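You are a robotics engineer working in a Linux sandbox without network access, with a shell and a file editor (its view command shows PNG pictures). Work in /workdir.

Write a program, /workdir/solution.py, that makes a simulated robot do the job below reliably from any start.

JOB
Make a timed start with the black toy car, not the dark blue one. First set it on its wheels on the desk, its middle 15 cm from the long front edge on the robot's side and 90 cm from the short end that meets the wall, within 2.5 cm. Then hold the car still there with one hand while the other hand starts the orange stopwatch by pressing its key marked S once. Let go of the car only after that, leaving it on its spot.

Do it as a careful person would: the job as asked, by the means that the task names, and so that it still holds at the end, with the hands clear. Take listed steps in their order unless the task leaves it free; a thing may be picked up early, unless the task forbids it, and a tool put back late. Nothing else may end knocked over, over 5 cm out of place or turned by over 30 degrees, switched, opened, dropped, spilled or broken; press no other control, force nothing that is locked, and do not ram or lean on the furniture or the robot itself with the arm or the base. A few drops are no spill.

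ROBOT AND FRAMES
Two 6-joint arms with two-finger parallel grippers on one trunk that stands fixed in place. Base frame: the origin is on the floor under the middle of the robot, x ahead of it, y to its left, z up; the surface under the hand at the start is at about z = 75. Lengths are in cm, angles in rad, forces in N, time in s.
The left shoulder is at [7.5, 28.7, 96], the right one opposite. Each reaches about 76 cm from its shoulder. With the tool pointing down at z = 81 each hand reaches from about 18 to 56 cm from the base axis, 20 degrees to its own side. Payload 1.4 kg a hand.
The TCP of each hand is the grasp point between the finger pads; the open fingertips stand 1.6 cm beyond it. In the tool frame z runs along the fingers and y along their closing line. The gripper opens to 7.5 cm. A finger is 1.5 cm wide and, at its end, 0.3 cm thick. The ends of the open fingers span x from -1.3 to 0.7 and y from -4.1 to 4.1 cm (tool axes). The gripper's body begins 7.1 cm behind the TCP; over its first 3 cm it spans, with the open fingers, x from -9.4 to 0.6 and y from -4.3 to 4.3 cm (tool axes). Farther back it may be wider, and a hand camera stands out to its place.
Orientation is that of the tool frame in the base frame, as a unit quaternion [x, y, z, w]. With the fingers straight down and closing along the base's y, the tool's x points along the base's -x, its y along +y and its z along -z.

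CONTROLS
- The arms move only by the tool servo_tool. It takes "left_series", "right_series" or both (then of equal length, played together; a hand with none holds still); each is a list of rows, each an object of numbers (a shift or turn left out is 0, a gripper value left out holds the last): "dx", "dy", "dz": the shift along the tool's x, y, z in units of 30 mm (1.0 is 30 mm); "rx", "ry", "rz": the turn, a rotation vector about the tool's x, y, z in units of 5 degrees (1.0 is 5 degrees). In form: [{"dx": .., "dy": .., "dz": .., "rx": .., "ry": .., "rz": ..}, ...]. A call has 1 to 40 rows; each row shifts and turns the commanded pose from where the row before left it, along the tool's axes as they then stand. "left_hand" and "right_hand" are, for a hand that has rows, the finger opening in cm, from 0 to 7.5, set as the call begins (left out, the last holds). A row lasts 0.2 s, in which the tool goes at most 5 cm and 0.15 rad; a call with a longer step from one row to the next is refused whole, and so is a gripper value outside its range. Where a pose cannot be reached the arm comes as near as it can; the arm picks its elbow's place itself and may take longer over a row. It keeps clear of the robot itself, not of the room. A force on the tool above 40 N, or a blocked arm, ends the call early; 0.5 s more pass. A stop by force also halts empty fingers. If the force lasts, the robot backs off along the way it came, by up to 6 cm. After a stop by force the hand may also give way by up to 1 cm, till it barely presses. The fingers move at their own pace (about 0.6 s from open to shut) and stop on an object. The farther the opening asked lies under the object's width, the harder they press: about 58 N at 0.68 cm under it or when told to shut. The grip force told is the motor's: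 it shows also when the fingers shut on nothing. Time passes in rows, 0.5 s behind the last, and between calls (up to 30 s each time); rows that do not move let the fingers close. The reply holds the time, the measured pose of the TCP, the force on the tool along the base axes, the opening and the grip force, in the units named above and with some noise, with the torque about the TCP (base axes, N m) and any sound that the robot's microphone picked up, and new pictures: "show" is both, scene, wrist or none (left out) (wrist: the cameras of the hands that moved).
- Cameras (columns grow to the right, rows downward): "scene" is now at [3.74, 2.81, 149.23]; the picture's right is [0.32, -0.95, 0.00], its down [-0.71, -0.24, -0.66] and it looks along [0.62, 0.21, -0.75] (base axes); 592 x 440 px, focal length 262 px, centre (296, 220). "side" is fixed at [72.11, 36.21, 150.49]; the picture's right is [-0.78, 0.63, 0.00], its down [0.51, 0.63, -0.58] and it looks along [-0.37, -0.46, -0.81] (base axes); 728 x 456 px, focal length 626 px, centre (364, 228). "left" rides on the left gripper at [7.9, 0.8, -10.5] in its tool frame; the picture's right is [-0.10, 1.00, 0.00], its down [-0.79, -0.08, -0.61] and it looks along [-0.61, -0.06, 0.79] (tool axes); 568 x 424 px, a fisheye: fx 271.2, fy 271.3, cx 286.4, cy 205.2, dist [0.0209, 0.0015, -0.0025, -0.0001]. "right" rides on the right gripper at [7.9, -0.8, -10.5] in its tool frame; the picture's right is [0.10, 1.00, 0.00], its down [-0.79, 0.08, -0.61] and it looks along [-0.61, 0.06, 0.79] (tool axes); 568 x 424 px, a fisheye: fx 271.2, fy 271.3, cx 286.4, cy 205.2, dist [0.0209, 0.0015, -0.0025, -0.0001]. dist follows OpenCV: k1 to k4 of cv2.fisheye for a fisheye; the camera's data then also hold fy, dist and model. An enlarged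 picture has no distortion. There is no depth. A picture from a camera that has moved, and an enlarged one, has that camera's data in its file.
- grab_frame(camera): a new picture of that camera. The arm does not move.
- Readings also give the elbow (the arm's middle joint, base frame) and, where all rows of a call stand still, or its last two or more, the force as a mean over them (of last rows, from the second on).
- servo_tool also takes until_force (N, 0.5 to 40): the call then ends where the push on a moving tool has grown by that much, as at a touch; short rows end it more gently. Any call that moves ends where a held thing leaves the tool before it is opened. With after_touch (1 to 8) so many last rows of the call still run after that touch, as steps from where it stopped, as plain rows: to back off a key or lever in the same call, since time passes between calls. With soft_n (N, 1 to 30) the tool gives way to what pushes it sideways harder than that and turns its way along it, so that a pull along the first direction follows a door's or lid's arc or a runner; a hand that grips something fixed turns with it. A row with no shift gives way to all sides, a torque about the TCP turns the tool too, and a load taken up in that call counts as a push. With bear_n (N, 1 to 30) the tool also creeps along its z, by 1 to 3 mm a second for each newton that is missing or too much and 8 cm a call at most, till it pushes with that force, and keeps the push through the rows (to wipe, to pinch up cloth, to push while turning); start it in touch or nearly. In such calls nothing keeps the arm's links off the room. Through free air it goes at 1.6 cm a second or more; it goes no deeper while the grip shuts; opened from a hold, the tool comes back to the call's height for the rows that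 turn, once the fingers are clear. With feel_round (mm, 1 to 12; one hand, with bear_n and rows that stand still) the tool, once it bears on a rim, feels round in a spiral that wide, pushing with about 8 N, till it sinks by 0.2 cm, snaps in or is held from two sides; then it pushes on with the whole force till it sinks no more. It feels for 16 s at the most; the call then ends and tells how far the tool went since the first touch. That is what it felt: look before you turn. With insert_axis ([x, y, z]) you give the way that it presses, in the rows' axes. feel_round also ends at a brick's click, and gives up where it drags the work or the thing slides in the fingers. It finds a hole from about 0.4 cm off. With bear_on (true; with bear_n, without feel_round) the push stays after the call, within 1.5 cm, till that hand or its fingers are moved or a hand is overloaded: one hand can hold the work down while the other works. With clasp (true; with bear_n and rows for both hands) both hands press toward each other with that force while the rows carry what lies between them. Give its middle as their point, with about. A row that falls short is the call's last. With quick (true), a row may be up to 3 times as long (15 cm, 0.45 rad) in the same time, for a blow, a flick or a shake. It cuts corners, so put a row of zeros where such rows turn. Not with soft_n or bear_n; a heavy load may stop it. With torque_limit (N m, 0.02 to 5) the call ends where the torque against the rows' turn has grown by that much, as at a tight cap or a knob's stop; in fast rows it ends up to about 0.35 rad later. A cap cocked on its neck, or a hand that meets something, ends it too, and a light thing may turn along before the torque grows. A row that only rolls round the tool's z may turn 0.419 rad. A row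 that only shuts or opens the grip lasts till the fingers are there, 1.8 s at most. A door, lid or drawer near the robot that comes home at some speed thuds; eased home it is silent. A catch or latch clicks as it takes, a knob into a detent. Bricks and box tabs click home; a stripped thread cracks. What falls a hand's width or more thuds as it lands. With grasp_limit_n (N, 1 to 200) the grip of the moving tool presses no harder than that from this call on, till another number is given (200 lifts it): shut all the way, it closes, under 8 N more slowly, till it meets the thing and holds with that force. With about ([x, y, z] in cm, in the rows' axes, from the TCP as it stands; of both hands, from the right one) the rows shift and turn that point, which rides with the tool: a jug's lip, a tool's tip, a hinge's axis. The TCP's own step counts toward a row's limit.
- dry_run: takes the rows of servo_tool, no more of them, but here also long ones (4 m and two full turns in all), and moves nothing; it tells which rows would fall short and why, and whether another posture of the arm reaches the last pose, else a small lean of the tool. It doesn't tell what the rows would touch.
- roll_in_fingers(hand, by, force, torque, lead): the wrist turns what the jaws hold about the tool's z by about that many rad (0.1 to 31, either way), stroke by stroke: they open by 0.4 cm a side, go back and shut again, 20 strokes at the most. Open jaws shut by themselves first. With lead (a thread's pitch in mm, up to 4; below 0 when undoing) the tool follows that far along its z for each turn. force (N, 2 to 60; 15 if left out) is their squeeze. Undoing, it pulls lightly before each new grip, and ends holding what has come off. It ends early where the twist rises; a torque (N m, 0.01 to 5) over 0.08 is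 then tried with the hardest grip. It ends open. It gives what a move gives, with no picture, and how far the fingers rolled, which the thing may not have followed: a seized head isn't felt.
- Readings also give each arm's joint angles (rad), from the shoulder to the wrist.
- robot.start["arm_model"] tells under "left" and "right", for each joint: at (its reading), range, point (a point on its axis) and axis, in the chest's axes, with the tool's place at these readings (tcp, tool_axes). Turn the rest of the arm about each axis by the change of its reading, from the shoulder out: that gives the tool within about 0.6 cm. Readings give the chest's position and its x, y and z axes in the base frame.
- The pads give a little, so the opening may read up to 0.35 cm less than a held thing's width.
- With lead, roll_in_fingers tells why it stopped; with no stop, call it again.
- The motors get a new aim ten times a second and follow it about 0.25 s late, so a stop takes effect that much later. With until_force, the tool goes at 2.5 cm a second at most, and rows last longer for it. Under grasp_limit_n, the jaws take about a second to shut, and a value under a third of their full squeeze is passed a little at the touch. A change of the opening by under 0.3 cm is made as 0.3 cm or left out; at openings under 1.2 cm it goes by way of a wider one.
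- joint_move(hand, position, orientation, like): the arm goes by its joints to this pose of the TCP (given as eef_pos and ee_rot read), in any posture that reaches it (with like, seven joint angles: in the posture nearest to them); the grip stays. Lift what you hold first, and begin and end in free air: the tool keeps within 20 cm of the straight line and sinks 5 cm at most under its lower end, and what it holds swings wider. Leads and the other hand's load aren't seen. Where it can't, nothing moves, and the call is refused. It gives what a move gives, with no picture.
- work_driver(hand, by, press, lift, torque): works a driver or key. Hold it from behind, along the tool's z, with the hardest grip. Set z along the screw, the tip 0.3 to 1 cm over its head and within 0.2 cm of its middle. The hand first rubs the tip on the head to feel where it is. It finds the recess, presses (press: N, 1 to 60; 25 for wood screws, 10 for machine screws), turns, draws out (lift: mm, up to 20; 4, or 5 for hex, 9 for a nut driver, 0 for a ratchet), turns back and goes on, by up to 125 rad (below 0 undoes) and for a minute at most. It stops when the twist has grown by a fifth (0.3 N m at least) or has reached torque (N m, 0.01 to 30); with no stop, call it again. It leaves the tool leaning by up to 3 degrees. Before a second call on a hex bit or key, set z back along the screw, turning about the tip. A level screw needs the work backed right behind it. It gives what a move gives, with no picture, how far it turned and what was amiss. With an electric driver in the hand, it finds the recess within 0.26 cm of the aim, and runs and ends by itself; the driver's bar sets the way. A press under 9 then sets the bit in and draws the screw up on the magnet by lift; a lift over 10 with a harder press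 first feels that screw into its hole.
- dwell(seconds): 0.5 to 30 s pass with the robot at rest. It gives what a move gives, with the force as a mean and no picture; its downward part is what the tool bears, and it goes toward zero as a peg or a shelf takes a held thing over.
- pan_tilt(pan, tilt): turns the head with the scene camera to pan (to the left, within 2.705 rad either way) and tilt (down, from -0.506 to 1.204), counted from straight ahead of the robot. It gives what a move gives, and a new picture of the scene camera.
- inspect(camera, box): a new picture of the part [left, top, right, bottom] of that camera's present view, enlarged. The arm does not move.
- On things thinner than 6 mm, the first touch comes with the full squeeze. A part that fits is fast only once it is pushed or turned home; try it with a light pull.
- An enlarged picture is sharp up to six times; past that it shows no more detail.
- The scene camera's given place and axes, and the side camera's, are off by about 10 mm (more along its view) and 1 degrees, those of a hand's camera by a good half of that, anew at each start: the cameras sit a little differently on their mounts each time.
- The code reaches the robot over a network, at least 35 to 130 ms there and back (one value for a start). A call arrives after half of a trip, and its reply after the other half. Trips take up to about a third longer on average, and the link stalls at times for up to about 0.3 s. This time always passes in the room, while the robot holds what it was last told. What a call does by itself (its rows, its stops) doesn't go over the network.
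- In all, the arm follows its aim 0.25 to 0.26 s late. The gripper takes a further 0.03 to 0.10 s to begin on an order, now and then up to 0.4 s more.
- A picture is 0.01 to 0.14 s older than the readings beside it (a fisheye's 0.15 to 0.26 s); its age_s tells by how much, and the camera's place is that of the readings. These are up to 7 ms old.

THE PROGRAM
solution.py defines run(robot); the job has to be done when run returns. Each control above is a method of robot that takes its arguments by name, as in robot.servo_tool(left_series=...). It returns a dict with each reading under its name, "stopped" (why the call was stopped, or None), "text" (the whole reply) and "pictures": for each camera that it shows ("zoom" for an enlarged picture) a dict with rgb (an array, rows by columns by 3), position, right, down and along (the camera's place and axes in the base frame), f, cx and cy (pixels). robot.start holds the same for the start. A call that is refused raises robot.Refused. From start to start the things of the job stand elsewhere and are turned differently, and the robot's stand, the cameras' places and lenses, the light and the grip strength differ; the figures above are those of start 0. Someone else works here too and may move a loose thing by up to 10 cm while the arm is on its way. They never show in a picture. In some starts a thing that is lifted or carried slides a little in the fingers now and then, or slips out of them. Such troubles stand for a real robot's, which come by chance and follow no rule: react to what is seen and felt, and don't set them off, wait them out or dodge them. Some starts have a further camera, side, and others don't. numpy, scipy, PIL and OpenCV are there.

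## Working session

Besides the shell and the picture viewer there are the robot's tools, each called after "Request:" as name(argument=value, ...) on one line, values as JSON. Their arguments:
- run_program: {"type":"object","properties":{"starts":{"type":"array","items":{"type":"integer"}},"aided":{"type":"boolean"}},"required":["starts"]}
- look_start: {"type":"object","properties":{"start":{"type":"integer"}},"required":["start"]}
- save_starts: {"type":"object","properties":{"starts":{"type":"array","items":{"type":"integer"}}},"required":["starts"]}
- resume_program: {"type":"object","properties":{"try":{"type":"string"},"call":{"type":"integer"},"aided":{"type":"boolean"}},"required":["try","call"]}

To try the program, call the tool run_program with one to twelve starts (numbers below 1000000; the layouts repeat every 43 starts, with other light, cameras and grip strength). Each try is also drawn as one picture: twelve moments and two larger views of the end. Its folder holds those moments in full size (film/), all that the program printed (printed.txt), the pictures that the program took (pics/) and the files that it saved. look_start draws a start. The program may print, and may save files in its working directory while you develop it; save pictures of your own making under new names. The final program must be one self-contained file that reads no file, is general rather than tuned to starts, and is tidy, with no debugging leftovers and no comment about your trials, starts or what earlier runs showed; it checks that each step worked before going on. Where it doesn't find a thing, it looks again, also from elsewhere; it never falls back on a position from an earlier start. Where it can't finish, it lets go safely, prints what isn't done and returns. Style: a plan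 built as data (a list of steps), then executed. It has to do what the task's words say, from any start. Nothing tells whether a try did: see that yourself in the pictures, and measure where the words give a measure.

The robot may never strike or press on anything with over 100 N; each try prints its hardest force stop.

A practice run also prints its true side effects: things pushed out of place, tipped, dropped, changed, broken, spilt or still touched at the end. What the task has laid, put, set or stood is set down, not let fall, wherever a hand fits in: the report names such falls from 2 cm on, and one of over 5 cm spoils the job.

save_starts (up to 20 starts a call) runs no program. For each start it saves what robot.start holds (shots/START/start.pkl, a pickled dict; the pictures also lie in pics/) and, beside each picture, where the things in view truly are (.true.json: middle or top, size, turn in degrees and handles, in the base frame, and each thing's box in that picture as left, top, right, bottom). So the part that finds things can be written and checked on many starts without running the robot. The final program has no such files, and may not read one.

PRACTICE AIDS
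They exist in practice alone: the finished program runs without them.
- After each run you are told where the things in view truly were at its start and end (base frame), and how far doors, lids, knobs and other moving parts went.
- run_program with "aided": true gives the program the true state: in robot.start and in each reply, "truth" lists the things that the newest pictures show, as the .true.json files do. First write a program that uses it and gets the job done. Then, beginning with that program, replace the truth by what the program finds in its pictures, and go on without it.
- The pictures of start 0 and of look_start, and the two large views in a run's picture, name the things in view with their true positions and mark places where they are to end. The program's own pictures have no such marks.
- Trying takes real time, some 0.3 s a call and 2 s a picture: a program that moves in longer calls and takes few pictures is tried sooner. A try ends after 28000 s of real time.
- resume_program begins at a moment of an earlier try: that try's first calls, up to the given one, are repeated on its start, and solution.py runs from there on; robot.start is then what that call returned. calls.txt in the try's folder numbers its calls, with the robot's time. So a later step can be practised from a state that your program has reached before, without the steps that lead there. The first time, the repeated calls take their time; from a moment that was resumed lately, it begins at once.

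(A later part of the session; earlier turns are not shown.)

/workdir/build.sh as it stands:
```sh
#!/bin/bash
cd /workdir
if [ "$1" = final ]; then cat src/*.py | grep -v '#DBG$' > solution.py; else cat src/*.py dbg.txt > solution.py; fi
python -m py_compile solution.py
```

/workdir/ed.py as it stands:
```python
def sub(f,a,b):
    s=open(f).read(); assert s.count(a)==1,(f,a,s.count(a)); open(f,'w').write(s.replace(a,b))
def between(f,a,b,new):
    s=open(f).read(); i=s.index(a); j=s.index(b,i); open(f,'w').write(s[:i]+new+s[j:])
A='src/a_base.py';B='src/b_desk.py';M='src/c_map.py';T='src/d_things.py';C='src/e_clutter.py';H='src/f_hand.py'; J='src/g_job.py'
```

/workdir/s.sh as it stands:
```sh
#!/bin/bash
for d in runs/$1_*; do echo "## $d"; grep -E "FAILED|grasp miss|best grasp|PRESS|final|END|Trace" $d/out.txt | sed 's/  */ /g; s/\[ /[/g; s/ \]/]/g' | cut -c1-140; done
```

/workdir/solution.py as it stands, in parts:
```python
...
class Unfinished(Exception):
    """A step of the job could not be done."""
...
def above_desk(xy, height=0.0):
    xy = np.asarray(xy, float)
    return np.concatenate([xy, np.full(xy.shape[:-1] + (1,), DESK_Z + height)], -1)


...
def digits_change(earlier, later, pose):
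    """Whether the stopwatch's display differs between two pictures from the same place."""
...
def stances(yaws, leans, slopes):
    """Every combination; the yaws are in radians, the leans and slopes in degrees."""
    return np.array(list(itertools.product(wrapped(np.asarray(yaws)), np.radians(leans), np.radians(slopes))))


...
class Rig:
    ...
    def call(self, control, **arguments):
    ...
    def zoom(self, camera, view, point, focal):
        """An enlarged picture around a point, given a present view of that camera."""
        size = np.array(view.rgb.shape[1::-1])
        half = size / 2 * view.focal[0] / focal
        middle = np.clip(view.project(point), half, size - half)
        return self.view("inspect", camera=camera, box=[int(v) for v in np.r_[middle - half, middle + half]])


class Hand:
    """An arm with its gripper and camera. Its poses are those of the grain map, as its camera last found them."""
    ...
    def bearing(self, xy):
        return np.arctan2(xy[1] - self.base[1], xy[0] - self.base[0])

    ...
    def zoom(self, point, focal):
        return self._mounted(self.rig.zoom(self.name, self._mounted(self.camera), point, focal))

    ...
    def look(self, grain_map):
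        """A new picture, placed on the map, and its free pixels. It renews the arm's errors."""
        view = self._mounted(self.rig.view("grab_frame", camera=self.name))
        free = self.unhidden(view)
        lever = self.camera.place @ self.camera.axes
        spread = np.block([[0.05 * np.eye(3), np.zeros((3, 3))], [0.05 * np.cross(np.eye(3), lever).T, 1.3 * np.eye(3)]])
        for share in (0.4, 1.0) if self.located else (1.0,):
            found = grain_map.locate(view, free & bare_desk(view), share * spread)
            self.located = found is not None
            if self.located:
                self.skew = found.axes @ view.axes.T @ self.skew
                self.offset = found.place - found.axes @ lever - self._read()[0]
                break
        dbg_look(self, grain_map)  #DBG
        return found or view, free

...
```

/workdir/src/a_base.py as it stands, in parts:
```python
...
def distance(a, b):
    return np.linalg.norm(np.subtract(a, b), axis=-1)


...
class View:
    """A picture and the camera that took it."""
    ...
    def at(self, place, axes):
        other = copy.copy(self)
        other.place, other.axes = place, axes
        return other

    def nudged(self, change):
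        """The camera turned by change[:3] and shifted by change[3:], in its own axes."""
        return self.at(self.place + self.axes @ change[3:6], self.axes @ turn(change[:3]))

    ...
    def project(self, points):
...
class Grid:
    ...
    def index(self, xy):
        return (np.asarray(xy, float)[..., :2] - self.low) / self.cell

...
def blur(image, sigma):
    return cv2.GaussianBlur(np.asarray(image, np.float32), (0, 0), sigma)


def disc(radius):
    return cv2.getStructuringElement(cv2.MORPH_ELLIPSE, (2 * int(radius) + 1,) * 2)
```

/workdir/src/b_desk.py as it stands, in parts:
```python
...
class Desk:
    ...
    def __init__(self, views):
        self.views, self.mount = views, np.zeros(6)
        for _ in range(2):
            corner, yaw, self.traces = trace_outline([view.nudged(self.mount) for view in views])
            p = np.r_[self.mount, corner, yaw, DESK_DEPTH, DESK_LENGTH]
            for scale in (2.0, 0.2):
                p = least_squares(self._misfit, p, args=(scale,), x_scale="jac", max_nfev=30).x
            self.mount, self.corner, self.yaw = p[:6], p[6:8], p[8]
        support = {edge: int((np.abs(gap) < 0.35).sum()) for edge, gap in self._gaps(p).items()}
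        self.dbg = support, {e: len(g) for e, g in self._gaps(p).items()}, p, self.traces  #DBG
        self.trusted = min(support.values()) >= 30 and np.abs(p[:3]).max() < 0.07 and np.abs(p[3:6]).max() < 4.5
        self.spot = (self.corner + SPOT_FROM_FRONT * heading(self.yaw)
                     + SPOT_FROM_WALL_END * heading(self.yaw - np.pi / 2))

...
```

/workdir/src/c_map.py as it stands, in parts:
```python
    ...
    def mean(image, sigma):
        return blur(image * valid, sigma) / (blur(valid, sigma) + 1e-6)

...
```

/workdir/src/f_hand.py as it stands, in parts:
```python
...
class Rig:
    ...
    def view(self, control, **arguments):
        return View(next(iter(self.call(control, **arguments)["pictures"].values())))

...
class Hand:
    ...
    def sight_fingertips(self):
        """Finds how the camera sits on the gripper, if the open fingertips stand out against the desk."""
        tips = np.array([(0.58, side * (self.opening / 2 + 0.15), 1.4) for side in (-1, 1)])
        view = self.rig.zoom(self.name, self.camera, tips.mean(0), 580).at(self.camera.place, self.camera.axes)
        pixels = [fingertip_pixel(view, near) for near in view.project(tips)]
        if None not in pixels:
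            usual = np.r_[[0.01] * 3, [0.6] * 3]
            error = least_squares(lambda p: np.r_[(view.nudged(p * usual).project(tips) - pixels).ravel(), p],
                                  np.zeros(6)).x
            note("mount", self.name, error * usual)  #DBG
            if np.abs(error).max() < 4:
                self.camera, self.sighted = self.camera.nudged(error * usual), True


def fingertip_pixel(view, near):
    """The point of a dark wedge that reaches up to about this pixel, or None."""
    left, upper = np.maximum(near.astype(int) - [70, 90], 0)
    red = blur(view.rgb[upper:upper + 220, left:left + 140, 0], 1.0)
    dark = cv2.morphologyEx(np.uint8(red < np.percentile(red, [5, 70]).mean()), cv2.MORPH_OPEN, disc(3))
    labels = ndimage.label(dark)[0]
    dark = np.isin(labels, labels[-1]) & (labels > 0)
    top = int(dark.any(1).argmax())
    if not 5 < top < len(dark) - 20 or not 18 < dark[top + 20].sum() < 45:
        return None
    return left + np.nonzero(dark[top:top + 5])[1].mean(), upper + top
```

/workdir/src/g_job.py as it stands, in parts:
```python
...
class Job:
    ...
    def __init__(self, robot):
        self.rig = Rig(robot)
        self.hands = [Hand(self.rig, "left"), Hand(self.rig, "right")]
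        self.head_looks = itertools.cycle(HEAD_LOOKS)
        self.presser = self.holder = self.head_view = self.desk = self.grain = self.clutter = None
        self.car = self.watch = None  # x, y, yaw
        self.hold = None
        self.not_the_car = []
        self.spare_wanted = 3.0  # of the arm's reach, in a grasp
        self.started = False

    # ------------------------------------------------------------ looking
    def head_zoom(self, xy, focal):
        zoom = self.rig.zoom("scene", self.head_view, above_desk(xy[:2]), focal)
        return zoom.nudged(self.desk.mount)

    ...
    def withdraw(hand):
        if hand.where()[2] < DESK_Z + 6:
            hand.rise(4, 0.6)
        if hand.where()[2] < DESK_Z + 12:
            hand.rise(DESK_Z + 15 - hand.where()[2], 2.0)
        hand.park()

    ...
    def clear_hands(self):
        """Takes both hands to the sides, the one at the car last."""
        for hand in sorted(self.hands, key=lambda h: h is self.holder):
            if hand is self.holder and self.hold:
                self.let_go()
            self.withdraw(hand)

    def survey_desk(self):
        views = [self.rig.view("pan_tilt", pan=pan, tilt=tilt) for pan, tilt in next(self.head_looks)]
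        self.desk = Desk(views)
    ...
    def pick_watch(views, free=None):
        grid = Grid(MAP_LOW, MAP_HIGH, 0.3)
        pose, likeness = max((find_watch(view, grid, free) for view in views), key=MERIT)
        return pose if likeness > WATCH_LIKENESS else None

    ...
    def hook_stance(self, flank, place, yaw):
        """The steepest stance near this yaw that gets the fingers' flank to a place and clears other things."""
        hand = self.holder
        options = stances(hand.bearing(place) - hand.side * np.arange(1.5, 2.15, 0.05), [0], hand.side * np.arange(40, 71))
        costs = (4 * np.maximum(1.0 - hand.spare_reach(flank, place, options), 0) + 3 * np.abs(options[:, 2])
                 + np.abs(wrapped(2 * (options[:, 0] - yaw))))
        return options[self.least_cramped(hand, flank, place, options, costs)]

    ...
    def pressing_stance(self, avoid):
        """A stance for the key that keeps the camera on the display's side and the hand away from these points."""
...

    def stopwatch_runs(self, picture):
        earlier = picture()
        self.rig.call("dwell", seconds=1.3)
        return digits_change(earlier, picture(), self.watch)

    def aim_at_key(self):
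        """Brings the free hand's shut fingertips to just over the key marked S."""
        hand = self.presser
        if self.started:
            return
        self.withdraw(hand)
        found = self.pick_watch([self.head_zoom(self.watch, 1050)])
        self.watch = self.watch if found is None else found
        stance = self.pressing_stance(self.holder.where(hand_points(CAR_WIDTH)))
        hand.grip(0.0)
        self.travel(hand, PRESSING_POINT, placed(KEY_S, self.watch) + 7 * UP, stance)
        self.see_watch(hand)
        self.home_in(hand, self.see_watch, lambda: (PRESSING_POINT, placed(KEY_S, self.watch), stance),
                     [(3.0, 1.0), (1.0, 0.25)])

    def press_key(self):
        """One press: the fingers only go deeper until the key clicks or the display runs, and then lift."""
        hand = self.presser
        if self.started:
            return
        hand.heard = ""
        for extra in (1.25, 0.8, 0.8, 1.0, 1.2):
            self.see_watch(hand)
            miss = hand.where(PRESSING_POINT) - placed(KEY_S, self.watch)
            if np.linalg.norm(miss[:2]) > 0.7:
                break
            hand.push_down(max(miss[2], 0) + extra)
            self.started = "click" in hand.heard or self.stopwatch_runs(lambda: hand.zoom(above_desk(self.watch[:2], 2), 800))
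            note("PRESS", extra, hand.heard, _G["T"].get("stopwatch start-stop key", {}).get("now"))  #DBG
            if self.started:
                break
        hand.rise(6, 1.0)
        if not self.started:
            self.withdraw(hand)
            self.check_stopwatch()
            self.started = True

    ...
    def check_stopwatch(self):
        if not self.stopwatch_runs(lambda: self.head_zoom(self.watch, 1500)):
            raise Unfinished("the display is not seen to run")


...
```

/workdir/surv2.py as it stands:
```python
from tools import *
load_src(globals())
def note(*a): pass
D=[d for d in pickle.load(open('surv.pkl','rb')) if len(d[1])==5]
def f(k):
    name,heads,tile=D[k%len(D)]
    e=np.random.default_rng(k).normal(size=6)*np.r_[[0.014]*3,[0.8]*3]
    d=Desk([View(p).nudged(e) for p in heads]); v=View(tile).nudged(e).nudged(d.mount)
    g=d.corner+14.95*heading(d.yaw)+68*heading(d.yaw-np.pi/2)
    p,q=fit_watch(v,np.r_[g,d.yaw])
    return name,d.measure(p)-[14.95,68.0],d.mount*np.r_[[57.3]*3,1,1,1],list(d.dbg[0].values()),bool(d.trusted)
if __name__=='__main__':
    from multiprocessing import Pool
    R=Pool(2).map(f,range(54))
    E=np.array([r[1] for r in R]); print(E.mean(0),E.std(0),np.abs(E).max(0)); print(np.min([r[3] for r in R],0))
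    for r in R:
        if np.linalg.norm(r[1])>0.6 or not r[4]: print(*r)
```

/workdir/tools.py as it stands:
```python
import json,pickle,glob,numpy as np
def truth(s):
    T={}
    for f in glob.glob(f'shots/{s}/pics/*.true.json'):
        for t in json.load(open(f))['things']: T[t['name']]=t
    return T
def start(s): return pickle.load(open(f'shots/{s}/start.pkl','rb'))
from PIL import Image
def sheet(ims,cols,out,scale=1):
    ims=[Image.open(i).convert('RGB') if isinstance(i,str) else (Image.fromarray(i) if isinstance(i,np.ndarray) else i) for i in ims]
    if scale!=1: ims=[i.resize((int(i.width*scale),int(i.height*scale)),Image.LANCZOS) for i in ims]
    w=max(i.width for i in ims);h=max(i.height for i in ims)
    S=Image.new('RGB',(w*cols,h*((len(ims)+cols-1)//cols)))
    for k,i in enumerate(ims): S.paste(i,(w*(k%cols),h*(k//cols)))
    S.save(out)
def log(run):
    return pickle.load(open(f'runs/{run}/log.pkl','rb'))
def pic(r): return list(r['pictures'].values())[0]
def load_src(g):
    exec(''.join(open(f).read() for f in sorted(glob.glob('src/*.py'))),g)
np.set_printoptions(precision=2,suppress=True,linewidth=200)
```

Request:
run_program(starts=[27,29,31], aided=true)

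```text
start 27: the program ran to its end; ended at 275 s after 122 calls; force stops 0; side effects: none; picture: runs/018_start27/film.png
truly, at the start (base frame, cm): black toy car middle [72.0, -8.8, 76.2], turned -62.0 degrees; oak desk middle [62.9, -8.5, 37.5], turned 0.0 degrees; stopwatch start-stop key middle [41.2, 13.2, 76.8], slid to -0.0 (shut 0.0, open 0.2); stopwatch reset key middle [38.8, 13.2, 76.8], slid to -0.0 (shut 0.0, open 0.2); stopwatch middle [40.0, 15.0, 75.8], turned 0.0 degrees; microphone mute key middle [56.8, 15.5, 92.5], slid to -0.0 (shut 0.0, open 0.2); microphone head middle [56.8, 15.5, 87.0], turned to -0.0 degrees (shut 0.0, open 35.0); desk microphone middle [56.8, 15.5, 80.0], turned 0.0 degrees; blue toy car middle [58.1, 1.3, 76.2], turned -101.0 degrees; blue car rear left wheel middle [59.5, 3.3, 75.6], turned to 2.1 degrees (shut 0.0, open 360.0); blue car front left wheel middle [58.6, -1.2, 75.6], turned to 2.1 degrees (shut 0.0, open 360.0); portable drive middle [56.2, -8.7, 76.1], turned 79.0 degrees; top right desk drawer middle [47.3, 15.5, 61.4], slid to 0.0 (shut 0.0, open 40.0); soft measuring tape middle [35.5, -44.2, 75.7], its own corners [[32.2, -43.9, 75.1], [35.4, -73.0, 75.0], [36.9, -73.2, 75.0], [32.2, -43.9, 76.7]], 57% lying open; kit leaflet middle [58.6, 31.0, 75.1], its own corners [[53.0, 23.9, 75.0], [63.5, 23.3, 75.1], [64.2, 38.1, 75.0], [53.7, 38.7, 75.0]], 100% lying open; white bottle cap middle [67.5, 10.0, 76.0], turned 0.0 degrees
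truly, at the end (base frame, cm): black toy car middle [40.6, -6.8, 76.2], turned -180.0 degrees; oak desk middle [62.9, -8.5, 37.5], turned 0.0 degrees; stopwatch start-stop key middle [41.2, 13.2, 76.8], slid to -0.0 (shut 0.0, open 0.2); soft measuring tape middle [35.5, -44.2, 75.7], its own corners [[32.2, -43.9, 75.1], [35.4, -73.0, 75.0], [36.9, -73.2, 75.0], [32.2, -43.9, 76.7]], 57% lying open; pen middle [32.5, -64.0, 75.5], turned 82.0 degrees; thread middle [47.6, -54.8, 74.8]; stopwatch middle [40.0, 15.0, 75.8], turned 0.0 degrees; stopwatch reset key middle [38.8, 13.2, 76.8], slid to -0.0 (shut 0.0, open 0.2)
truly, parts that move: stopwatch start-stop key slides from 0 (shut) to 2 (open) mm: -0 at the start, -0 to 1.5 on the way, -0 at the end; stopwatch reset key slides from 0 (shut) to 2 (open) mm: -0 at the start, -0 to -0 on the way, -0 at the end; microphone mute key slides from 0 (shut) to 2 (open) mm: -0 at the start, -0 to -0 on the way, -0 at the end; microphone head turns from 0 (shut) to 35 (open) degrees: -0 at the start, -0 to -0 on the way, -0 at the end; blue car rear left wheel turns from 0 (shut) to 360 (open) degrees: 2.1 at the start, 2.1 to 2.1 on the way, 2.1 at the end; blue car front left wheel turns from 0 (shut) to 360 (open) degrees: 2.1 at the start, 2.1 to 2.1 on the way, 2.1 at the end; top right desk drawer slides from 0 (shut) to 400 (open) mm: 0 at the start, 0 to 0 on the way, 0 at the end; phone home key slides from 0 (shut) to 2 (open) mm: -0 at the start, -0 to -0 on the way, -0 at the end
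The car stands on its spot and the stopwatch runs.

start 29: the program ran to its end; ended at 250 s after 121 calls; force stops 0; side effects: none; picture: runs/018_start29/film.png
truly, at the start (base frame, cm): black toy car middle [67.3, -20.6, 76.2], turned -62.0 degrees; oak desk middle [62.9, -8.5, 37.5], turned 0.0 degrees; stopwatch start-stop key middle [41.2, 13.2, 76.8], slid to -0.0 (shut 0.0, open 0.2); stopwatch reset key middle [38.8, 13.2, 76.8], slid to -0.0 (shut 0.0, open 0.2); stopwatch middle [40.0, 15.0, 75.8], turned 0.0 degrees; microphone mute key middle [56.8, 15.5, 92.5], slid to -0.0 (shut 0.0, open 0.2); microphone head middle [56.8, 15.5, 87.0], turned to -0.0 degrees (shut 0.0, open 35.0); portable drive middle [56.2, -8.7, 76.1], turned 79.0 degrees; desk microphone middle [56.8, 15.5, 80.0], turned 0.0 degrees; soft measuring tape middle [35.5, -44.2, 75.7], its own corners [[32.2, -43.9, 75.1], [35.4, -73.0, 75.0], [36.9, -73.2, 75.0], [32.2, -43.9, 76.7]], 57% lying open; blue toy car middle [58.1, 1.3, 76.2], turned -101.0 degrees; blue car front left wheel middle [58.6, -1.2, 75.6], turned to 2.1 degrees (shut 0.0, open 360.0); top right desk drawer middle [47.3, 15.5, 61.4], slid to 0.0 (shut 0.0, open 40.0); kit leaflet middle [58.6, 31.0, 75.1], its own corners [[53.0, 23.9, 75.0], [63.5, 23.3, 75.1], [64.2, 38.1, 75.0], [53.7, 38.7, 75.0]], 100% lying open; white bottle cap middle [67.5, 10.0, 76.0], turned 0.0 degrees; clay tub lid middle [64.3, -45.0, 81.4], turned 0.0 degrees
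truly, at the end (base frame, cm): black toy car middle [40.0, -7.2, 76.2], turned -91.0 degrees; oak desk middle [62.9, -8.5, 37.5], turned 0.0 degrees; stopwatch start-stop key middle [41.2, 13.2, 76.8], slid to -0.0 (shut 0.0, open 0.2); soft measuring tape middle [35.5, -44.2, 75.7], its own corners [[32.2, -43.9, 75.1], [35.4, -73.0, 75.0], [36.9, -73.2, 75.0], [32.2, -43.9, 76.7]], 57% lying open; pen middle [32.5, -64.0, 75.5], turned 82.0 degrees; thread middle [47.6, -54.8, 74.8]; stopwatch middle [40.0, 15.0, 75.8], turned 0.0 degrees; stopwatch reset key middle [38.8, 13.2, 76.8], slid to -0.0 (shut 0.0, open 0.2)
truly, parts that move: stopwatch start-stop key slides from 0 (shut) to 2 (open) mm: -0 at the start, -0 to 1.5 on the way, -0 at the end; stopwatch reset key slides from 0 (shut) to 2 (open) mm: -0 at the start, -0 to -0 on the way, -0 at the end; microphone mute key slides from 0 (shut) to 2 (open) mm: -0 at the start, -0 to -0 on the way, -0 at the end; microphone head turns from 0 (shut) to 35 (open) degrees: -0 at the start, -0 to -0 on the way, -0 at the end; blue car front left wheel turns from 0 (shut) to 360 (open) degrees: 2.1 at the start, 2.1 to 2.1 on the way, 2.1 at the end; top right desk drawer slides from 0 (shut) to 400 (open) mm: 0 at the start, 0 to 0 on the way, 0 at the end; phone home key slides from 0 (shut) to 2 (open) mm: -0 at the start, -0 to -0 on the way, -0 at the end; black car front right wheel turns from 0 (shut) to 360 (open) degrees: 0 at the start, -62.2 to 0 on the way, -60.9 at the end
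The car stands on its spot and the stopwatch runs.

start 31: the program ran to its end; ended at 248 s after 118 calls; force stops 0; side effects: none; picture: runs/018_start31/film.png
truly, at the start (base frame, cm): black toy car middle [65.7, -13.6, 76.2], turned -62.0 degrees; oak desk middle [62.9, -8.5, 37.5], turned 0.0 degrees; stopwatch start-stop key middle [41.2, 13.2, 76.8], slid to -0.0 (shut 0.0, open 0.2); stopwatch reset key middle [38.8, 13.2, 76.8], slid to -0.0 (shut 0.0, open 0.2); portable drive middle [56.2, -8.7, 76.1], turned 79.0 degrees; soft measuring tape middle [35.5, -44.2, 75.7], its own corners [[32.2, -43.9, 75.1], [35.4, -73.0, 75.0], [36.9, -73.2, 75.0], [32.2, -43.9, 76.7]], 57% lying open; stopwatch middle [40.0, 15.0, 75.8], turned 0.0 degrees; microphone mute key middle [56.8, 15.5, 92.5], slid to -0.0 (shut 0.0, open 0.2); microphone head middle [56.8, 15.5, 87.0], turned to -0.0 degrees (shut 0.0, open 35.0); blue toy car middle [58.1, 1.3, 76.2], turned -101.0 degrees; clay tub lid middle [64.3, -45.0, 81.4], turned 0.0 degrees; clay tub middle [64.3, -45.0, 78.3], turned 0.0 degrees; thread middle [47.6, -54.8, 74.8]; desk microphone middle [56.8, 15.5, 80.0], turned 0.0 degrees; white string middle [72.1, -34.6, 75.1]; clear wrapper middle [74.9, -18.4, 75.0], its own corners [[73.2, -23.3, 75.0], [79.0, -21.7, 75.0], [76.7, -13.5, 75.0], [70.9, -15.2, 75.0]], 100% lying open
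truly, at the end (base frame, cm): black toy car middle [39.9, -6.2, 76.2], turned -59.0 degrees; oak desk middle [62.9, -8.5, 37.5], turned 0.0 degrees; stopwatch start-stop key middle [41.2, 13.2, 76.8], slid to -0.0 (shut 0.0, open 0.2); soft measuring tape middle [35.5, -44.2, 75.7], its own corners [[32.2, -43.9, 75.1], [35.4, -73.0, 75.0], [36.9, -73.2, 75.0], [32.2, -43.9, 76.7]], 57% lying open; pen middle [32.5, -64.0, 75.5], turned 82.0 degrees; thread middle [47.6, -54.8, 74.8]; stopwatch middle [40.0, 15.0, 75.8], turned 0.0 degrees; stopwatch reset key middle [38.8, 13.2, 76.8], slid to -0.0 (shut 0.0, open 0.2)
truly, parts that move: stopwatch start-stop key slides from 0 (shut) to 2 (open) mm: -0 at the start, -0 to 1.5 on the way, -0 at the end; stopwatch reset key slides from 0 (shut) to 2 (open) mm: -0 at the start, -0 to -0 on the way, -0 at the end; microphone mute key slides from 0 (shut) to 2 (open) mm: -0 at the start, -0 to -0 on the way, -0 at the end; microphone head turns from 0 (shut) to 35 (open) degrees: -0 at the start, -0 to -0 on the way, -0 at the end; top right desk drawer slides from 0 (shut) to 400 (open) mm: 0 at the start, 0 to 0 on the way, 0 at the end; phone home key slides from 0 (shut) to 2 (open) mm: -0 at the start, -0 to -0 on the way, -0 at the end; monitor power key slides from 0 (shut) to 2 (open) mm: -0 at the start, -0 to -0 on the way, -0 at the end; black car front right wheel turns from 0 (shut) to 360 (open) degrees: 0 at the start, -36.8 to 417.5 on the way, -36.8 at the end
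The car stands on its spot and the stopwatch runs.
```

```bash
cd /workdir && python an.py 018 | cut -c1-200; ./s.sh 018 | grep -E "##|FAILED|PRESS"; ./build.sh final && wc -l solution.py && grep -nE "note\(|dbg|_G\b|DBG|truth|pickle|open\(" solution.py; awk 'length>120{print FILENAME":"FNR": "length}' src/*.py | head -20; python -m pyflakes solution.py 2>&1 | head; python - <<'E'
import ast,re,collections
s=open('/workdir/solution.py').read(); t=ast.parse(s)
names=set()
for n in ast.walk(t):
    if isinstance(n,(ast.FunctionDef,ast.ClassDef)): names.add(n.name)
    if isinstance(n,ast.Name) and isinstance(n.ctx,ast.Store): names.add(n.id)
    if isinstance(n,ast.Attribute) and isinstance(n.ctx,ast.Store): names.add(n.attr)
    if isinstance(n,ast.alias): names.add(n.asname or n.name)
    if isinstance(n,ast.arg): names.add(n.arg)
print('once:',[n for n in names if len(re.findall(r'\b'+n+r'\b',s))<2])
for f in ast.walk(t):
    if isinstance(f,ast.FunctionDef):
        st={n.id for n in ast.walk(f) if isinstance(n,ast.Name) and isinstance(n.ctx,ast.Store)}|{a.arg for a in f.args.args}
        ld={n.id for n in ast.walk(f) if isinstance(n,ast.Name) and isinstance(n.ctx,ast.Load)}
        if st-ld-{'_'}: print(f.name,st-ld-{'_'})
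print([ (i+1,len(l)) for i,l in enumerate(s.splitlines()) if len(l)>120])
E
```

```text
start27 moved 0.0 seats 1  err [0.55 0.2 ] drift [ 0.76 -0.23] [ 1. 10. -4.] tilt ['0'] {}
start29 moved 0.0 seats 2  err [-0.05 -0.2 ] drift [-0.15 -0.55] [90. 10. -8.] tilt ['0'] {}
start31 moved 0.0 seats 2  err [-0.15  0.8 ] drift [-0.33  0.37] [-60.   0.  10.] tilt ['0'] {}
## runs/018_start27
PRESS 1.25 click 0.15
## runs/018_start29
PRESS 1.25 click 0.15
## runs/018_start31
PRESS 1.25 click 0.15
1361 solution.py
src/f_hand.py:239: 121
src/g_job.py:234: 123
src/g_job.py:308: 166
src/g_job.py:410: 126
python3.13: No module named pyflakes
once: []
[(872, 121), (1132, 123), (1304, 126)]
```

```bash
cd /workdir && python - <<'E'
from ed import *
sub(H,'''        spread = np.block([[0.05 * np.eye(3), np.zeros((3, 3))], [0.05 * np.cross(np.eye(3), lever).T, 1.3 * np.eye(3)]])
''','''        spread = np.block([[0.05 * np.eye(3), np.zeros((3, 3))],
                           [0.05 * np.cross(np.eye(3), lever).T, 1.3 * np.eye(3)]])
''')
sub(J,'''        options = stances(hand.bearing(place) - hand.side * np.arange(1.5, 2.15, 0.05), [0], hand.side * np.arange(40, 71))
''','''        yaws = hand.bearing(place) - hand.side * np.arange(1.5, 2.15, 0.05)
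        options = stances(yaws, [0], hand.side * np.arange(40, 71))
''')
sub(J,'''        self.started = False
''','''        self.key_tried = self.started = False
''')
between(J,'''    def stopwatch_runs(self, picture):''','''        stance = self.pressing_stance(self.holder''','''    def stopwatch_runs(self, hand=None):
        """Whether the display changes, as that hand's camera sees it, or else the head's."""
        def picture():
            return hand.zoom(above_desk(self.watch[:2], 2), 800) if hand else self.head_zoom(self.watch, 1500)

        earlier = picture()
        self.rig.call("dwell", seconds=1.3)
        return digits_change(earlier, picture(), self.watch)

    def aim_at_key(self):
        """Brings the free hand's shut fingertips to just over the key marked S, unless the stopwatch runs."""
        hand = self.presser
        self.withdraw(hand)
        found = self.pick_watch([self.head_zoom(self.watch, 1050)])
        self.watch = self.watch if found is None else found
        self.started = self.started or (self.key_tried and self.stopwatch_runs())
        if self.started:
            return
''')
sub(J,'''        hand.heard = ""
''','''        hand.heard, self.key_tried = "", True
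''')
sub(J,'''self.stopwatch_runs(lambda: hand.zoom(above_desk(self.watch[:2], 2), 800))''','''self.stopwatch_runs(hand)''')
sub(J,'''            self.withdraw(hand)
            self.check_stopwatch()
            self.started = True
''','''            raise Unfinished("the key did not click")
''')
sub(J,'''self.stopwatch_runs(lambda: self.head_zoom(self.watch, 1500))''','''self.stopwatch_runs()''')
E
sed -n '/- the stopwatch$/,/- the plan/p' src/g_job.py | cut -c1-130
cat > fault.txt <<'E'

_F=Counter()
_pd=Hand.push_down
def _push(h,by):
    _pd(h,by)
    if h.name=='left':
        _F['p']+=1
        if _F['p']==1: raise Unfinished('injected')
Hand.push_down=_push
E
./build.sh && cat fault.txt >> solution.py && python -m py_compile solution.py && echo ok
```

```text
    # ------------------------------------------------------------ the stopwatch

    def stopwatch_runs(self, hand=None):
        """Whether the display changes, as that hand's camera sees it, or else the head's."""
        def picture():
            return hand.zoom(above_desk(self.watch[:2], 2), 800) if hand else self.head_zoom(self.watch, 1500)

        earlier = picture()
        self.rig.call("dwell", seconds=1.3)
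        return digits_change(earlier, picture(), self.watch)

    def aim_at_key(self):
        """Brings the free hand's shut fingertips to just over the key marked S, unless the stopwatch runs."""
        hand = self.presser
        self.withdraw(hand)
        found = self.pick_watch([self.head_zoom(self.watch, 1050)])
        self.watch = self.watch if found is None else found
        self.started = self.started or (self.key_tried and self.stopwatch_runs())
        if self.started:
            return
        stance = self.pressing_stance(self.holder.where(hand_points(CAR_WIDTH)))
        hand.grip(0.0)
        self.travel(hand, PRESSING_POINT, placed(KEY_S, self.watch) + 7 * UP, stance)
        self.see_watch(hand)
        self.home_in(hand, self.see_watch, lambda: (PRESSING_POINT, placed(KEY_S, self.watch), stance),
                     [(3.0, 1.0), (1.0, 0.25)])

    def press_key(self):
        """One press: the fingers only go deeper until the key clicks or the display runs, and then lift."""
        hand = self.presser
        if self.started:
            return
        hand.heard, self.key_tried = "", True
        for extra in (1.25, 0.8, 0.8, 1.0, 1.2):
            self.see_watch(hand)
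            miss = hand.where(PRESSING_POINT) - placed(KEY_S, self.watch)
            if np.linalg.norm(miss[:2]) > 0.7:
                break
            hand.push_down(max(miss[2], 0) + extra)
            self.started = "click" in hand.heard or self.stopwatch_runs(hand)
            note("PRESS", extra, hand.heard, _G["T"].get("stopwatch start-stop key", {}).get("now"))  #DBG
            if self.started:
                break
        hand.rise(6, 1.0)
        if not self.started:
            raise Unfinished("the key did not click")

    def check_car_on_spot(self):
        pose, quality, _ = fit_car(self.head_zoom(self.car, 1400), self.car)
        note("final", self.desk.measure(pose), quality)  #DBG
        if quality < 0.5 or distance(pose[:2], self.desk.spot) > SPOT_TOLERANCE:
            raise Unfinished("the car is not on its spot")

    def check_stopwatch(self):
        if not self.stopwatch_runs():
            raise Unfinished("the display is not seen to run")


# ---------------------------------------------------------------- the plan
ok
```

Request:
run_program(starts=[26,28], aided=true)

```text
start 26: the program ran to its end; ended at 153 s after 84 calls; force stops 0; side effects: none; picture: runs/019_start26/film.png
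truly, at the start (base frame, cm): black toy car middle [61.7, -26.3, 76.2], turned -62.0 degrees; oak desk middle [62.9, -13.5, 37.5], turned 0.0 degrees; stopwatch start-stop key middle [41.2, 8.2, 76.8], slid to -0.0 (shut 0.0, open 0.2); stopwatch reset key middle [38.8, 8.2, 76.8], slid to -0.0 (shut 0.0, open 0.2); stopwatch middle [40.0, 10.0, 75.8], turned 0.0 degrees; soft measuring tape middle [35.5, -49.2, 75.7], its own corners [[32.2, -48.9, 75.1], [35.4, -78.0, 75.0], [36.9, -78.2, 75.0], [32.2, -48.9, 76.7]], 57% lying open; microphone mute key middle [56.8, 10.5, 92.5], slid to -0.0 (shut 0.0, open 0.2); microphone head middle [56.8, 10.5, 87.0], turned to -0.0 degrees (shut 0.0, open 35.0); pen middle [32.5, -69.0, 75.5], turned 82.0 degrees; desk microphone middle [56.8, 10.5, 80.0], turned 0.0 degrees; thread middle [47.6, -59.8, 74.8]; blue toy car middle [58.1, -3.7, 76.2], turned -101.0 degrees; portable drive middle [56.2, -13.7, 76.1], turned 79.0 degrees; top right desk drawer middle [47.3, 10.5, 61.4], slid to 0.0 (shut 0.0, open 40.0); kit leaflet middle [58.6, 26.0, 75.1], its own corners [[53.0, 18.9, 75.0], [63.5, 18.3, 75.1], [64.2, 33.1, 75.0], [53.7, 33.7, 75.0]], 100% lying open
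truly, at the end (base frame, cm): black toy car middle [40.8, -11.4, 76.2], turned -40.0 degrees; oak desk middle [62.9, -13.5, 37.5], turned 0.0 degrees; stopwatch start-stop key middle [41.2, 8.2, 76.8], slid to -0.0 (shut 0.0, open 0.2); soft measuring tape middle [35.5, -49.2, 75.7], its own corners [[32.2, -48.9, 75.1], [35.4, -78.0, 75.0], [36.9, -78.2, 75.0], [32.2, -48.9, 76.7]], 57% lying open; pen middle [32.5, -69.0, 75.5], turned 82.0 degrees; thread middle [47.6, -59.8, 74.8]
truly, parts that move: stopwatch start-stop key slides from 0 (shut) to 2 (open) mm: -0 at the start, -0 to 1.5 on the way, -0 at the end; stopwatch reset key slides from 0 (shut) to 2 (open) mm: -0 at the start, -0 to -0 on the way, -0 at the end; microphone mute key slides from 0 (shut) to 2 (open) mm: -0 at the start, -0 to -0 on the way, -0 at the end; microphone head turns from 0 (shut) to 35 (open) degrees: -0 at the start, -0 to -0 on the way, -0 at the end; top right desk drawer slides from 0 (shut) to 400 (open) mm: 0 at the start, 0 to 0 on the way, 0 at the end; black car rear left wheel turns from 0 (shut) to 360 (open) degrees: 0 at the start, 0 to 42.9 on the way, 42.9 at the end; black car front left wheel turns from 0 (shut) to 360 (open) degrees: 0 at the start, 0 to 22.8 on the way, 22.8 at the end; monitor power key slides from 0 (shut) to 2 (open) mm: -0 at the start, -0 to -0 on the way, -0 at the end
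Could not start the stopwatch: injected.
The car stands on its spot and the stopwatch runs.

start 28: the program ran to its end; ended at 354 s after 236 calls; force stops 0; side effects: none; picture: runs/019_start28/film.png
truly, at the start (base frame, cm): black toy car middle [72.6, -18.3, 76.2], turned -62.0 degrees; oak desk middle [67.9, -18.5, 37.5], turned 0.0 degrees; stopwatch start-stop key middle [46.2, 3.2, 76.8], slid to -0.0 (shut 0.0, open 0.2); stopwatch reset key middle [43.8, 3.2, 76.8], slid to -0.0 (shut 0.0, open 0.2); stopwatch middle [45.0, 5.0, 75.8], turned 0.0 degrees; soft measuring tape middle [40.5, -54.2, 75.7], its own corners [[37.2, -53.9, 75.1], [40.4, -83.0, 75.0], [41.9, -83.2, 75.0], [37.2, -53.9, 76.7]], 57% lying open; portable drive middle [61.2, -18.7, 76.1], turned 79.0 degrees; microphone mute key middle [61.8, 5.5, 92.5], slid to -0.0 (shut 0.0, open 0.2); microphone head middle [61.8, 5.5, 87.0], turned to -0.0 degrees (shut 0.0, open 35.0); blue car front right wheel middle [61.6, -10.8, 75.6], turned to 2.1 degrees (shut 0.0, open 360.0); blue toy car middle [63.1, -8.7, 76.2], turned -101.0 degrees; blue car rear right wheel middle [62.5, -6.3, 75.6], turned to 2.1 degrees (shut 0.0, open 360.0); desk microphone middle [61.8, 5.5, 80.0], turned 0.0 degrees
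truly, at the end (base frame, cm): black toy car middle [72.6, -18.3, 76.2], turned -62.0 degrees; oak desk middle [67.9, -18.5, 37.5], turned 0.0 degrees; stopwatch start-stop key middle [46.2, 3.2, 76.8], slid to -0.0 (shut 0.0, open 0.2); soft measuring tape middle [40.5, -54.2, 75.7], its own corners [[37.2, -53.9, 75.1], [40.4, -83.0, 75.0], [41.9, -83.2, 75.0], [37.2, -53.9, 76.7]], 57% lying open; pen middle [37.5, -74.0, 75.5], turned 82.0 degrees
truly, parts that move: stopwatch start-stop key slides from 0 (shut) to 2 (open) mm: -0 at the start, -0 to -0 on the way, -0 at the end; stopwatch reset key slides from 0 (shut) to 2 (open) mm: -0 at the start, -0 to -0 on the way, -0 at the end; microphone mute key slides from 0 (shut) to 2 (open) mm: -0 at the start, -0 to -0 on the way, -0 at the end; microphone head turns from 0 (shut) to 35 (open) degrees: -0 at the start, -0 to -0 on the way, -0 at the end; blue car front right wheel turns from 0 (shut) to 360 (open) degrees: 2.1 at the start, 2.1 to 2.1 on the way, 2.1 at the end; blue car rear right wheel turns from 0 (shut) to 360 (open) degrees: 2.1 at the start, 2.1 to 2.1 on the way, 2.1 at the end; phone home key slides from 0 (shut) to 2 (open) mm: -0 at the start, -0 to -0 on the way, -0 at the end; top right desk drawer slides from 0 (shut) to 400 (open) mm: 0 at the start, 0 to 0 on the way, 0 at the end
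Could not sight the fingertips: the left fingertips were not seen.
Could not sight the fingertips: the left fingertips were not seen.
Could not sight the fingertips: the left fingertips were not seen.
Could not sight the fingertips: the left fingertips were not seen.
Could not sight the fingertips: the left fingertips were not seen.
Could not sight the fingertips: the left fingertips were not seen.
Could not sight the fingertips: the left fingertips were not seen.
Not done: sight the fingertips; bring the car within grasp; grasp the car; carry the car to its spot; set the car on its wheels and hold it; aim the other hand at the key S; hold the car still on its spot; start the stopwatch; let go of the car and clear the hands; see that the car is on its spot; see that the stopwatch runs
```

```bash
cd /workdir && grep -E "mount" runs/019_start28/out.txt | head -5; python - <<'E'
from tools import *
L=log('019_start28')
ims=[]
for i,(c,r) in enumerate(L):
    if c=='inspect' and L[i-1][0]=='servo_tool':
        p=pic(r); ims.append(p['rgb']); 
        if len(ims)<4: print(i,r['left_eef_pos'],r['left_gripper_width'],p['f'],p['cx'],p['cy'])
sheet(ims[:3],3,'v/a.png',0.8)
E
```

```text
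Traceback (most recent call last):
  File "<stdin>", line 7, in <module>
KeyError: 'left_eef_pos'
```

View /workdir/v/a.png

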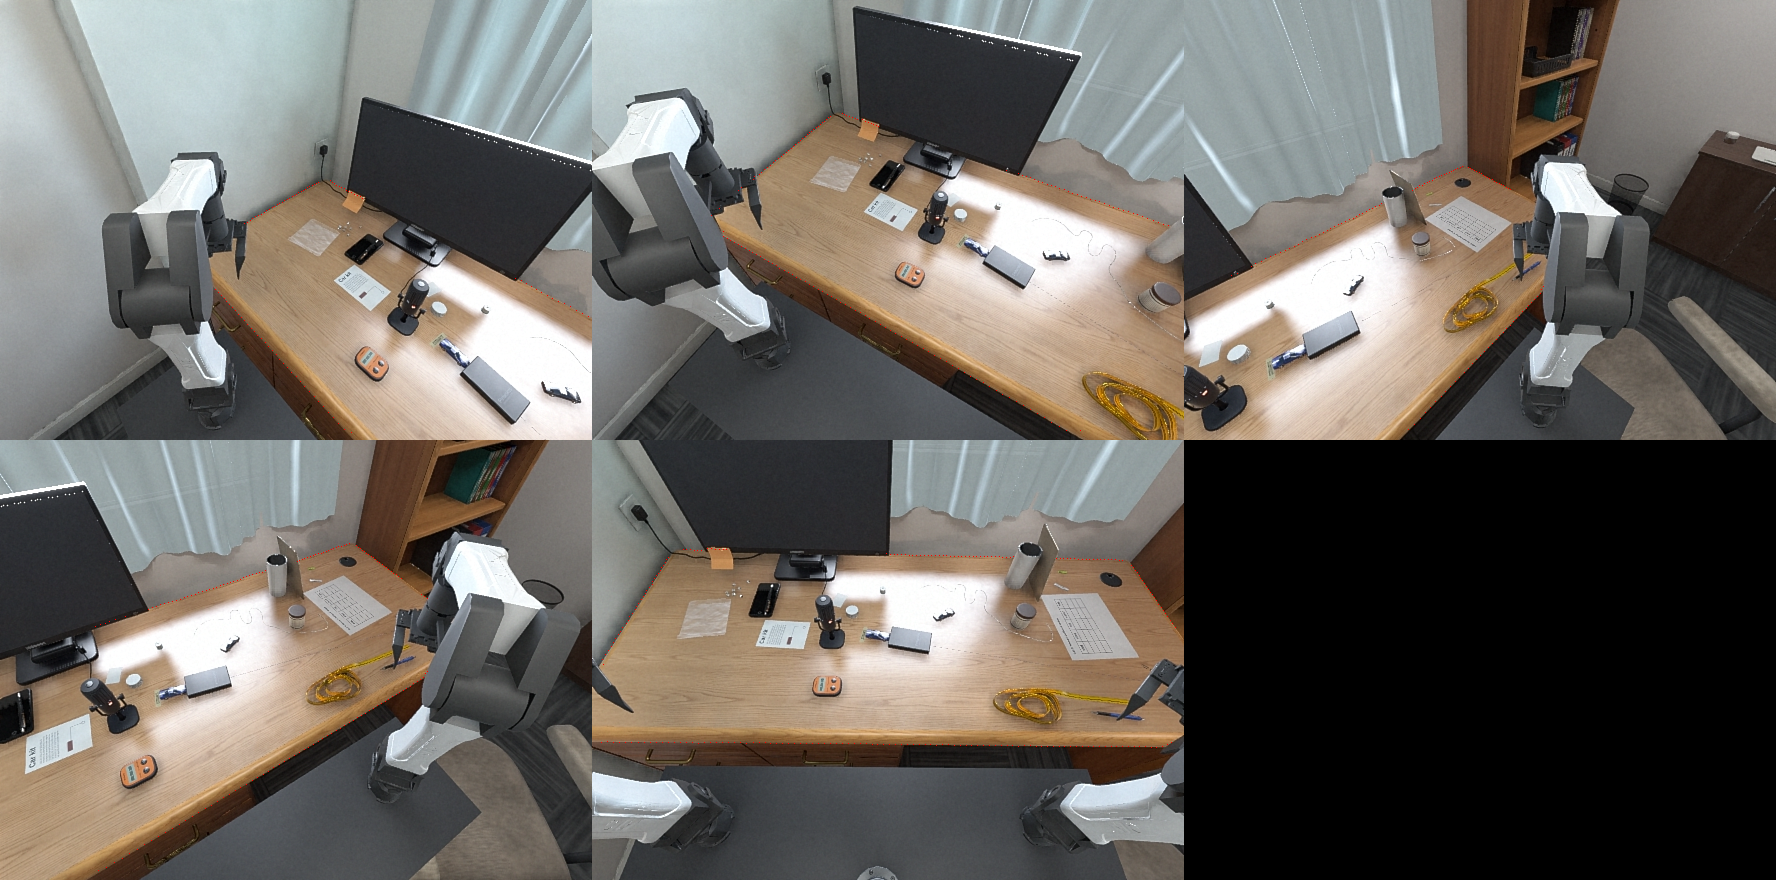

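```bash
cd /workdir && python - <<'E'
from tools import *
L=log('019_start28')
ims=[]
for i,(c,r) in enumerate(L):
    if c=='inspect' and L[i-1][0]=='servo_tool':
        p=pic(r); ims.append(p['rgb']); q=L[i-1][1]
        if len(ims)<4: print(i,q['left_eef_pos'],q['left_gripper_width'],p['f'],p['cx'],p['cy'])
sheet(ims[:3],3,'v/c.png',0.8)
E
```

```text
22 [42.34, 20.04, 84.87] 7.5 493.9 293.7 354.3
27 [42.3, 19.89, 84.95] 7.5 493.9 293.7 354.3
32 [42.25, 19.98, 84.87] 7.5 493.9 293.7 354.3
```

View /workdir/v/c.png

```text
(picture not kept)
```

```bash
cd /workdir && cat > t8.py <<'E'
from tools import *
import os
load_src(globals())
def note(*a): pass
if not os.path.exists('tips.pkl'):
    D=[]
    for d in sorted(glob.glob('runs/01[2-9]_*')):
        if not os.path.exists(d+'/log.pkl'): continue
        L=log(d[5:]); n=0
        for i,(c,r) in enumerate(L):
            if c=='inspect' and L[i-1][0]=='servo_tool':
                p=pic(r); q=L[i-1][1]
                if p['position'][2]>130 or p['f']>650: continue
                h=min(('left','right'),key=lambda h:distance(q[h+'_eef_pos'],p['position']))
                if q[h+'_gripper_width']<7: continue
                n+=1
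                if n<4: D.append((d[5:],h,p,{k:v for k,v in q.items() if k.startswith(h)}))
    pickle.dump(D,open('tips.pkl','wb'))
D=pickle.load(open('tips.pkl','rb'))
W=[]
for name,h,p,q in D:
    v=View(p); R=Rotation.from_quat(q[h+'_ee_rot']).as_matrix(); v=v.at((v.place-q[h+'_eef_pos'])@R,R.T@v.axes)
    tips=np.array([(0.58,s*(q[h+'_gripper_width']/2+0.15),1.4) for s in (-1,1)])
    w=[]
    for near in v.project(tips):
        left, upper = np.maximum(near.astype(int) - [70, 90], 0)
        red = blur(v.rgb[upper:upper + 220, left:left + 140, 0], 1.0)
        dark = cv2.morphologyEx(np.uint8(red < np.percentile(red, [5, 70]).mean()), cv2.MORPH_OPEN, disc(3))
        labels = ndimage.label(dark)[0]
        dark = np.isin(labels, labels[-1]) & (labels > 0)
        top = int(dark.any(1).argmax()); w+=[top,int(dark[min(top+20,len(dark)-1)].sum())]
    W.append([p['f']]+w)
    if '28' in name: print(name,h,v.place,v.project(tips).ravel(),w)
W=np.array(W); print(len(W)); print(np.percentile(W,[0,3,10,50,90,100],axis=0))
E
python t8.py; grep -h "^mount" runs/01[2-9]*/out.txt | sed 's/.*\[//; s/\]//' | python -c "
import sys,numpy as np
a=np.array([l.split() for l in sys.stdin],float); print(len(a),a.std(0).round(2),np.abs(a).max(0))"
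```

```text
019_start28 left [  7.86   0.75 -10.5 ] [156.25 310.42 432.48 287.4 ] [95, 27, 95, 21]
019_start28 left [  7.94   0.88 -10.55] [152.34 314.34 426.29 291.38] [91, 26, 91, 16]
019_start28 left [  7.84   0.85 -10.51] [152.01 311.44 427.96 288.  ] [94, 26, 94, 17]
87
[[491.1   60.    24.    61.    16.  ]
 [491.51  63.58  25.    63.58  23.9 ]
 [492.    72.    27.    71.    26.  ]
 [493.9   89.    29.    89.    29.  ]
 [496.2  105.4   32.   105.4   32.  ]
 [496.8  127.    33.   131.    35.  ]]
84 [0.   0.   0.01 0.35 0.38 0.65] [0.   0.   0.02 0.92 1.04 2.19]
```

```bash
cd /workdir && python - <<'E'
from ed import *
s=open(H).read()
i=s.index('def fingertip_pixel')
s=s[:i]+'''def fingertip_pixel(view, near):
    """The point of the dark wedge that reaches up nearest to this pixel, or None."""
    left, upper = np.maximum(near.astype(int) - 140, 0)
    red = blur(view.rgb[upper:upper + 300, left:left + 280, 0], 1.0)
    dark = cv2.morphologyEx(np.uint8(red < np.percentile(red, [1.5, 75]).mean()), cv2.MORPH_OPEN, disc(3))
    labels, points = ndimage.label(dark)[0], []
    for label in set(labels[-1]) - {0}:
        wedge = labels == label
        top = int(wedge.any(1).argmax())
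        if 5 < top < len(wedge) - 20 and 18 < wedge[top + 20].sum() < 45:
            points.append((left + np.nonzero(wedge[top:top + 5])[1].mean(), upper + top))
    return min(points, key=lambda point: distance(point, near), default=None)
'''
open(H,'w').write(s)
sub(H,'''            if np.abs(error).max() < 4:''','''            if np.abs(error).max() < 7:''')
sub(B,"np.abs(p[:3]).max() < 0.07 and np.abs(p[3:6]).max() < 4.5","np.abs(p[:3]).max() < 0.1 and np.abs(p[3:6]).max() < 8")
E
cat > t9.py <<'E'
from tools import *
load_src(globals())
def old(view, near):
    left, upper = np.maximum(near.astype(int) - [70, 90], 0)
    red = blur(view.rgb[upper:upper + 220, left:left + 140, 0], 1.0)
    dark = cv2.morphologyEx(np.uint8(red < np.percentile(red, [5, 70]).mean()), cv2.MORPH_OPEN, disc(3))
    labels = ndimage.label(dark)[0]
    dark = np.isin(labels, labels[-1]) & (labels > 0)
    top = int(dark.any(1).argmax())
    if not 5 < top < len(dark) - 20 or not 18 < dark[top + 20].sum() < 45: return None
    return left + np.nonzero(dark[top:top + 5])[1].mean(), upper + top
D=pickle.load(open('tips.pkl','rb')); d=[]; bad=0;n=0; rng=np.random.default_rng(0)
for name,h,p,q in D:
    v=View(p); R=Rotation.from_quat(q[h+'_ee_rot']).as_matrix(); v=v.at((v.place-q[h+'_eef_pos'])@R,R.T@v.axes)
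    tips=np.array([(0.58,s*(q[h+'_gripper_width']/2+0.15),1.4) for s in (-1,1)]); P=[]
    for near in v.project(tips):
        a,b=old(v,near),fingertip_pixel(v,near); P.append(b)
        if a and b: d.append(np.subtract(a,b))
        else: print(name,h,a,b)
        for k in range(4):
            c=fingertip_pixel(v,np.array(b)+rng.uniform(-90,90,2)); n+=1; bad+=c is None or distance(c,b)>2.5
    if '28' in name:
        usual=np.r_[[0.01]*3,[0.6]*3]
        print(least_squares(lambda p: np.r_[(v.nudged(p*usual).project(tips)-P).ravel(),p],np.zeros(6)).x*usual)
print(np.mean(d,0),np.std(d,0),np.abs(d).max(0),bad,n)
E
python t9.py
sed -i 's/np.r_\[\[0.014\]\*3,\[0.8\]\*3\]/np.r_[[0.022]*3,1.3,1.3,2.2]/; s/range(54)/range(60)/' surv2.py; time python surv2.py
```

```text
013_start1 right (np.float64(409.88), np.int64(314)) None
[0.02 0.15] [0.05 0.21] [0.25 0.9 ]
[333 170 268  63]
014_start19 [-0.08 -0.68] [-0.8  -2.16  1.65 -0.73 -1.16 -1.82] [803, 170, 268, 137] True
016_start73 [0.25 0.9 ] [-0.65 -0.55  3.34  1.5   2.03 -0.28] [335, 223, 318, 65] TrueTraceback (most recent call last):
  File "/workdir/t9.py", line 21, in <module>
    c=fingertip_pixel(v,np.array(b)+rng.uniform(-90,90,2)); n+=1; bad+=c is None or distance(c,b)>2.5
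                        ~~~~~~~~~~~^~~~~~~~~~~~~~~~~~~~~~
TypeError: unsupported operand type(s) for +: 'NoneType' and 'float'

real	3m31.602s
user	6m33.837s
sys	0m0.497s
```

```bash
cd /workdir && sed -i 's/np.array(b)+rng/np.array(b or a)+rng/; s/distance(c,b)/distance(c,b or a)/; s/else: print(name,h,a,b)/else: print(name,h,a,b); IM.append(v.rgb)/; s/^D=pickle/IM=[]; D=pickle/' t9.py && echo "sheet(IM[:4],4,'v/c.png',0.6)" >> t9.py && python t9.py
```

```text
013_start1 right (np.float64(409.88), np.int64(314)) None
013_start8 right (np.float64(417.5), np.int64(302)) None
013_start9 right (np.float64(441.6181818181818), np.int64(300)) None
014_start15 right (np.float64(448.0), np.int64(305)) None
016_start71 right (np.float64(419.2857142857143), np.int64(319)) None
[ 0.   -0.01 -0.   -1.37 -0.14  0.35]
019_start28 left None (np.float64(490.76363636363635), np.int64(293))
[-0.   -0.01 -0.01 -1.5  -0.08  0.49]
019_start28 left None (np.float64(490.6938775510204), np.int64(292))
[ 0.   -0.01 -0.   -1.48 -0.14  0.39]
[-0.    0.01] [0.16 0.31] [0.5 1. ] 12 696
```

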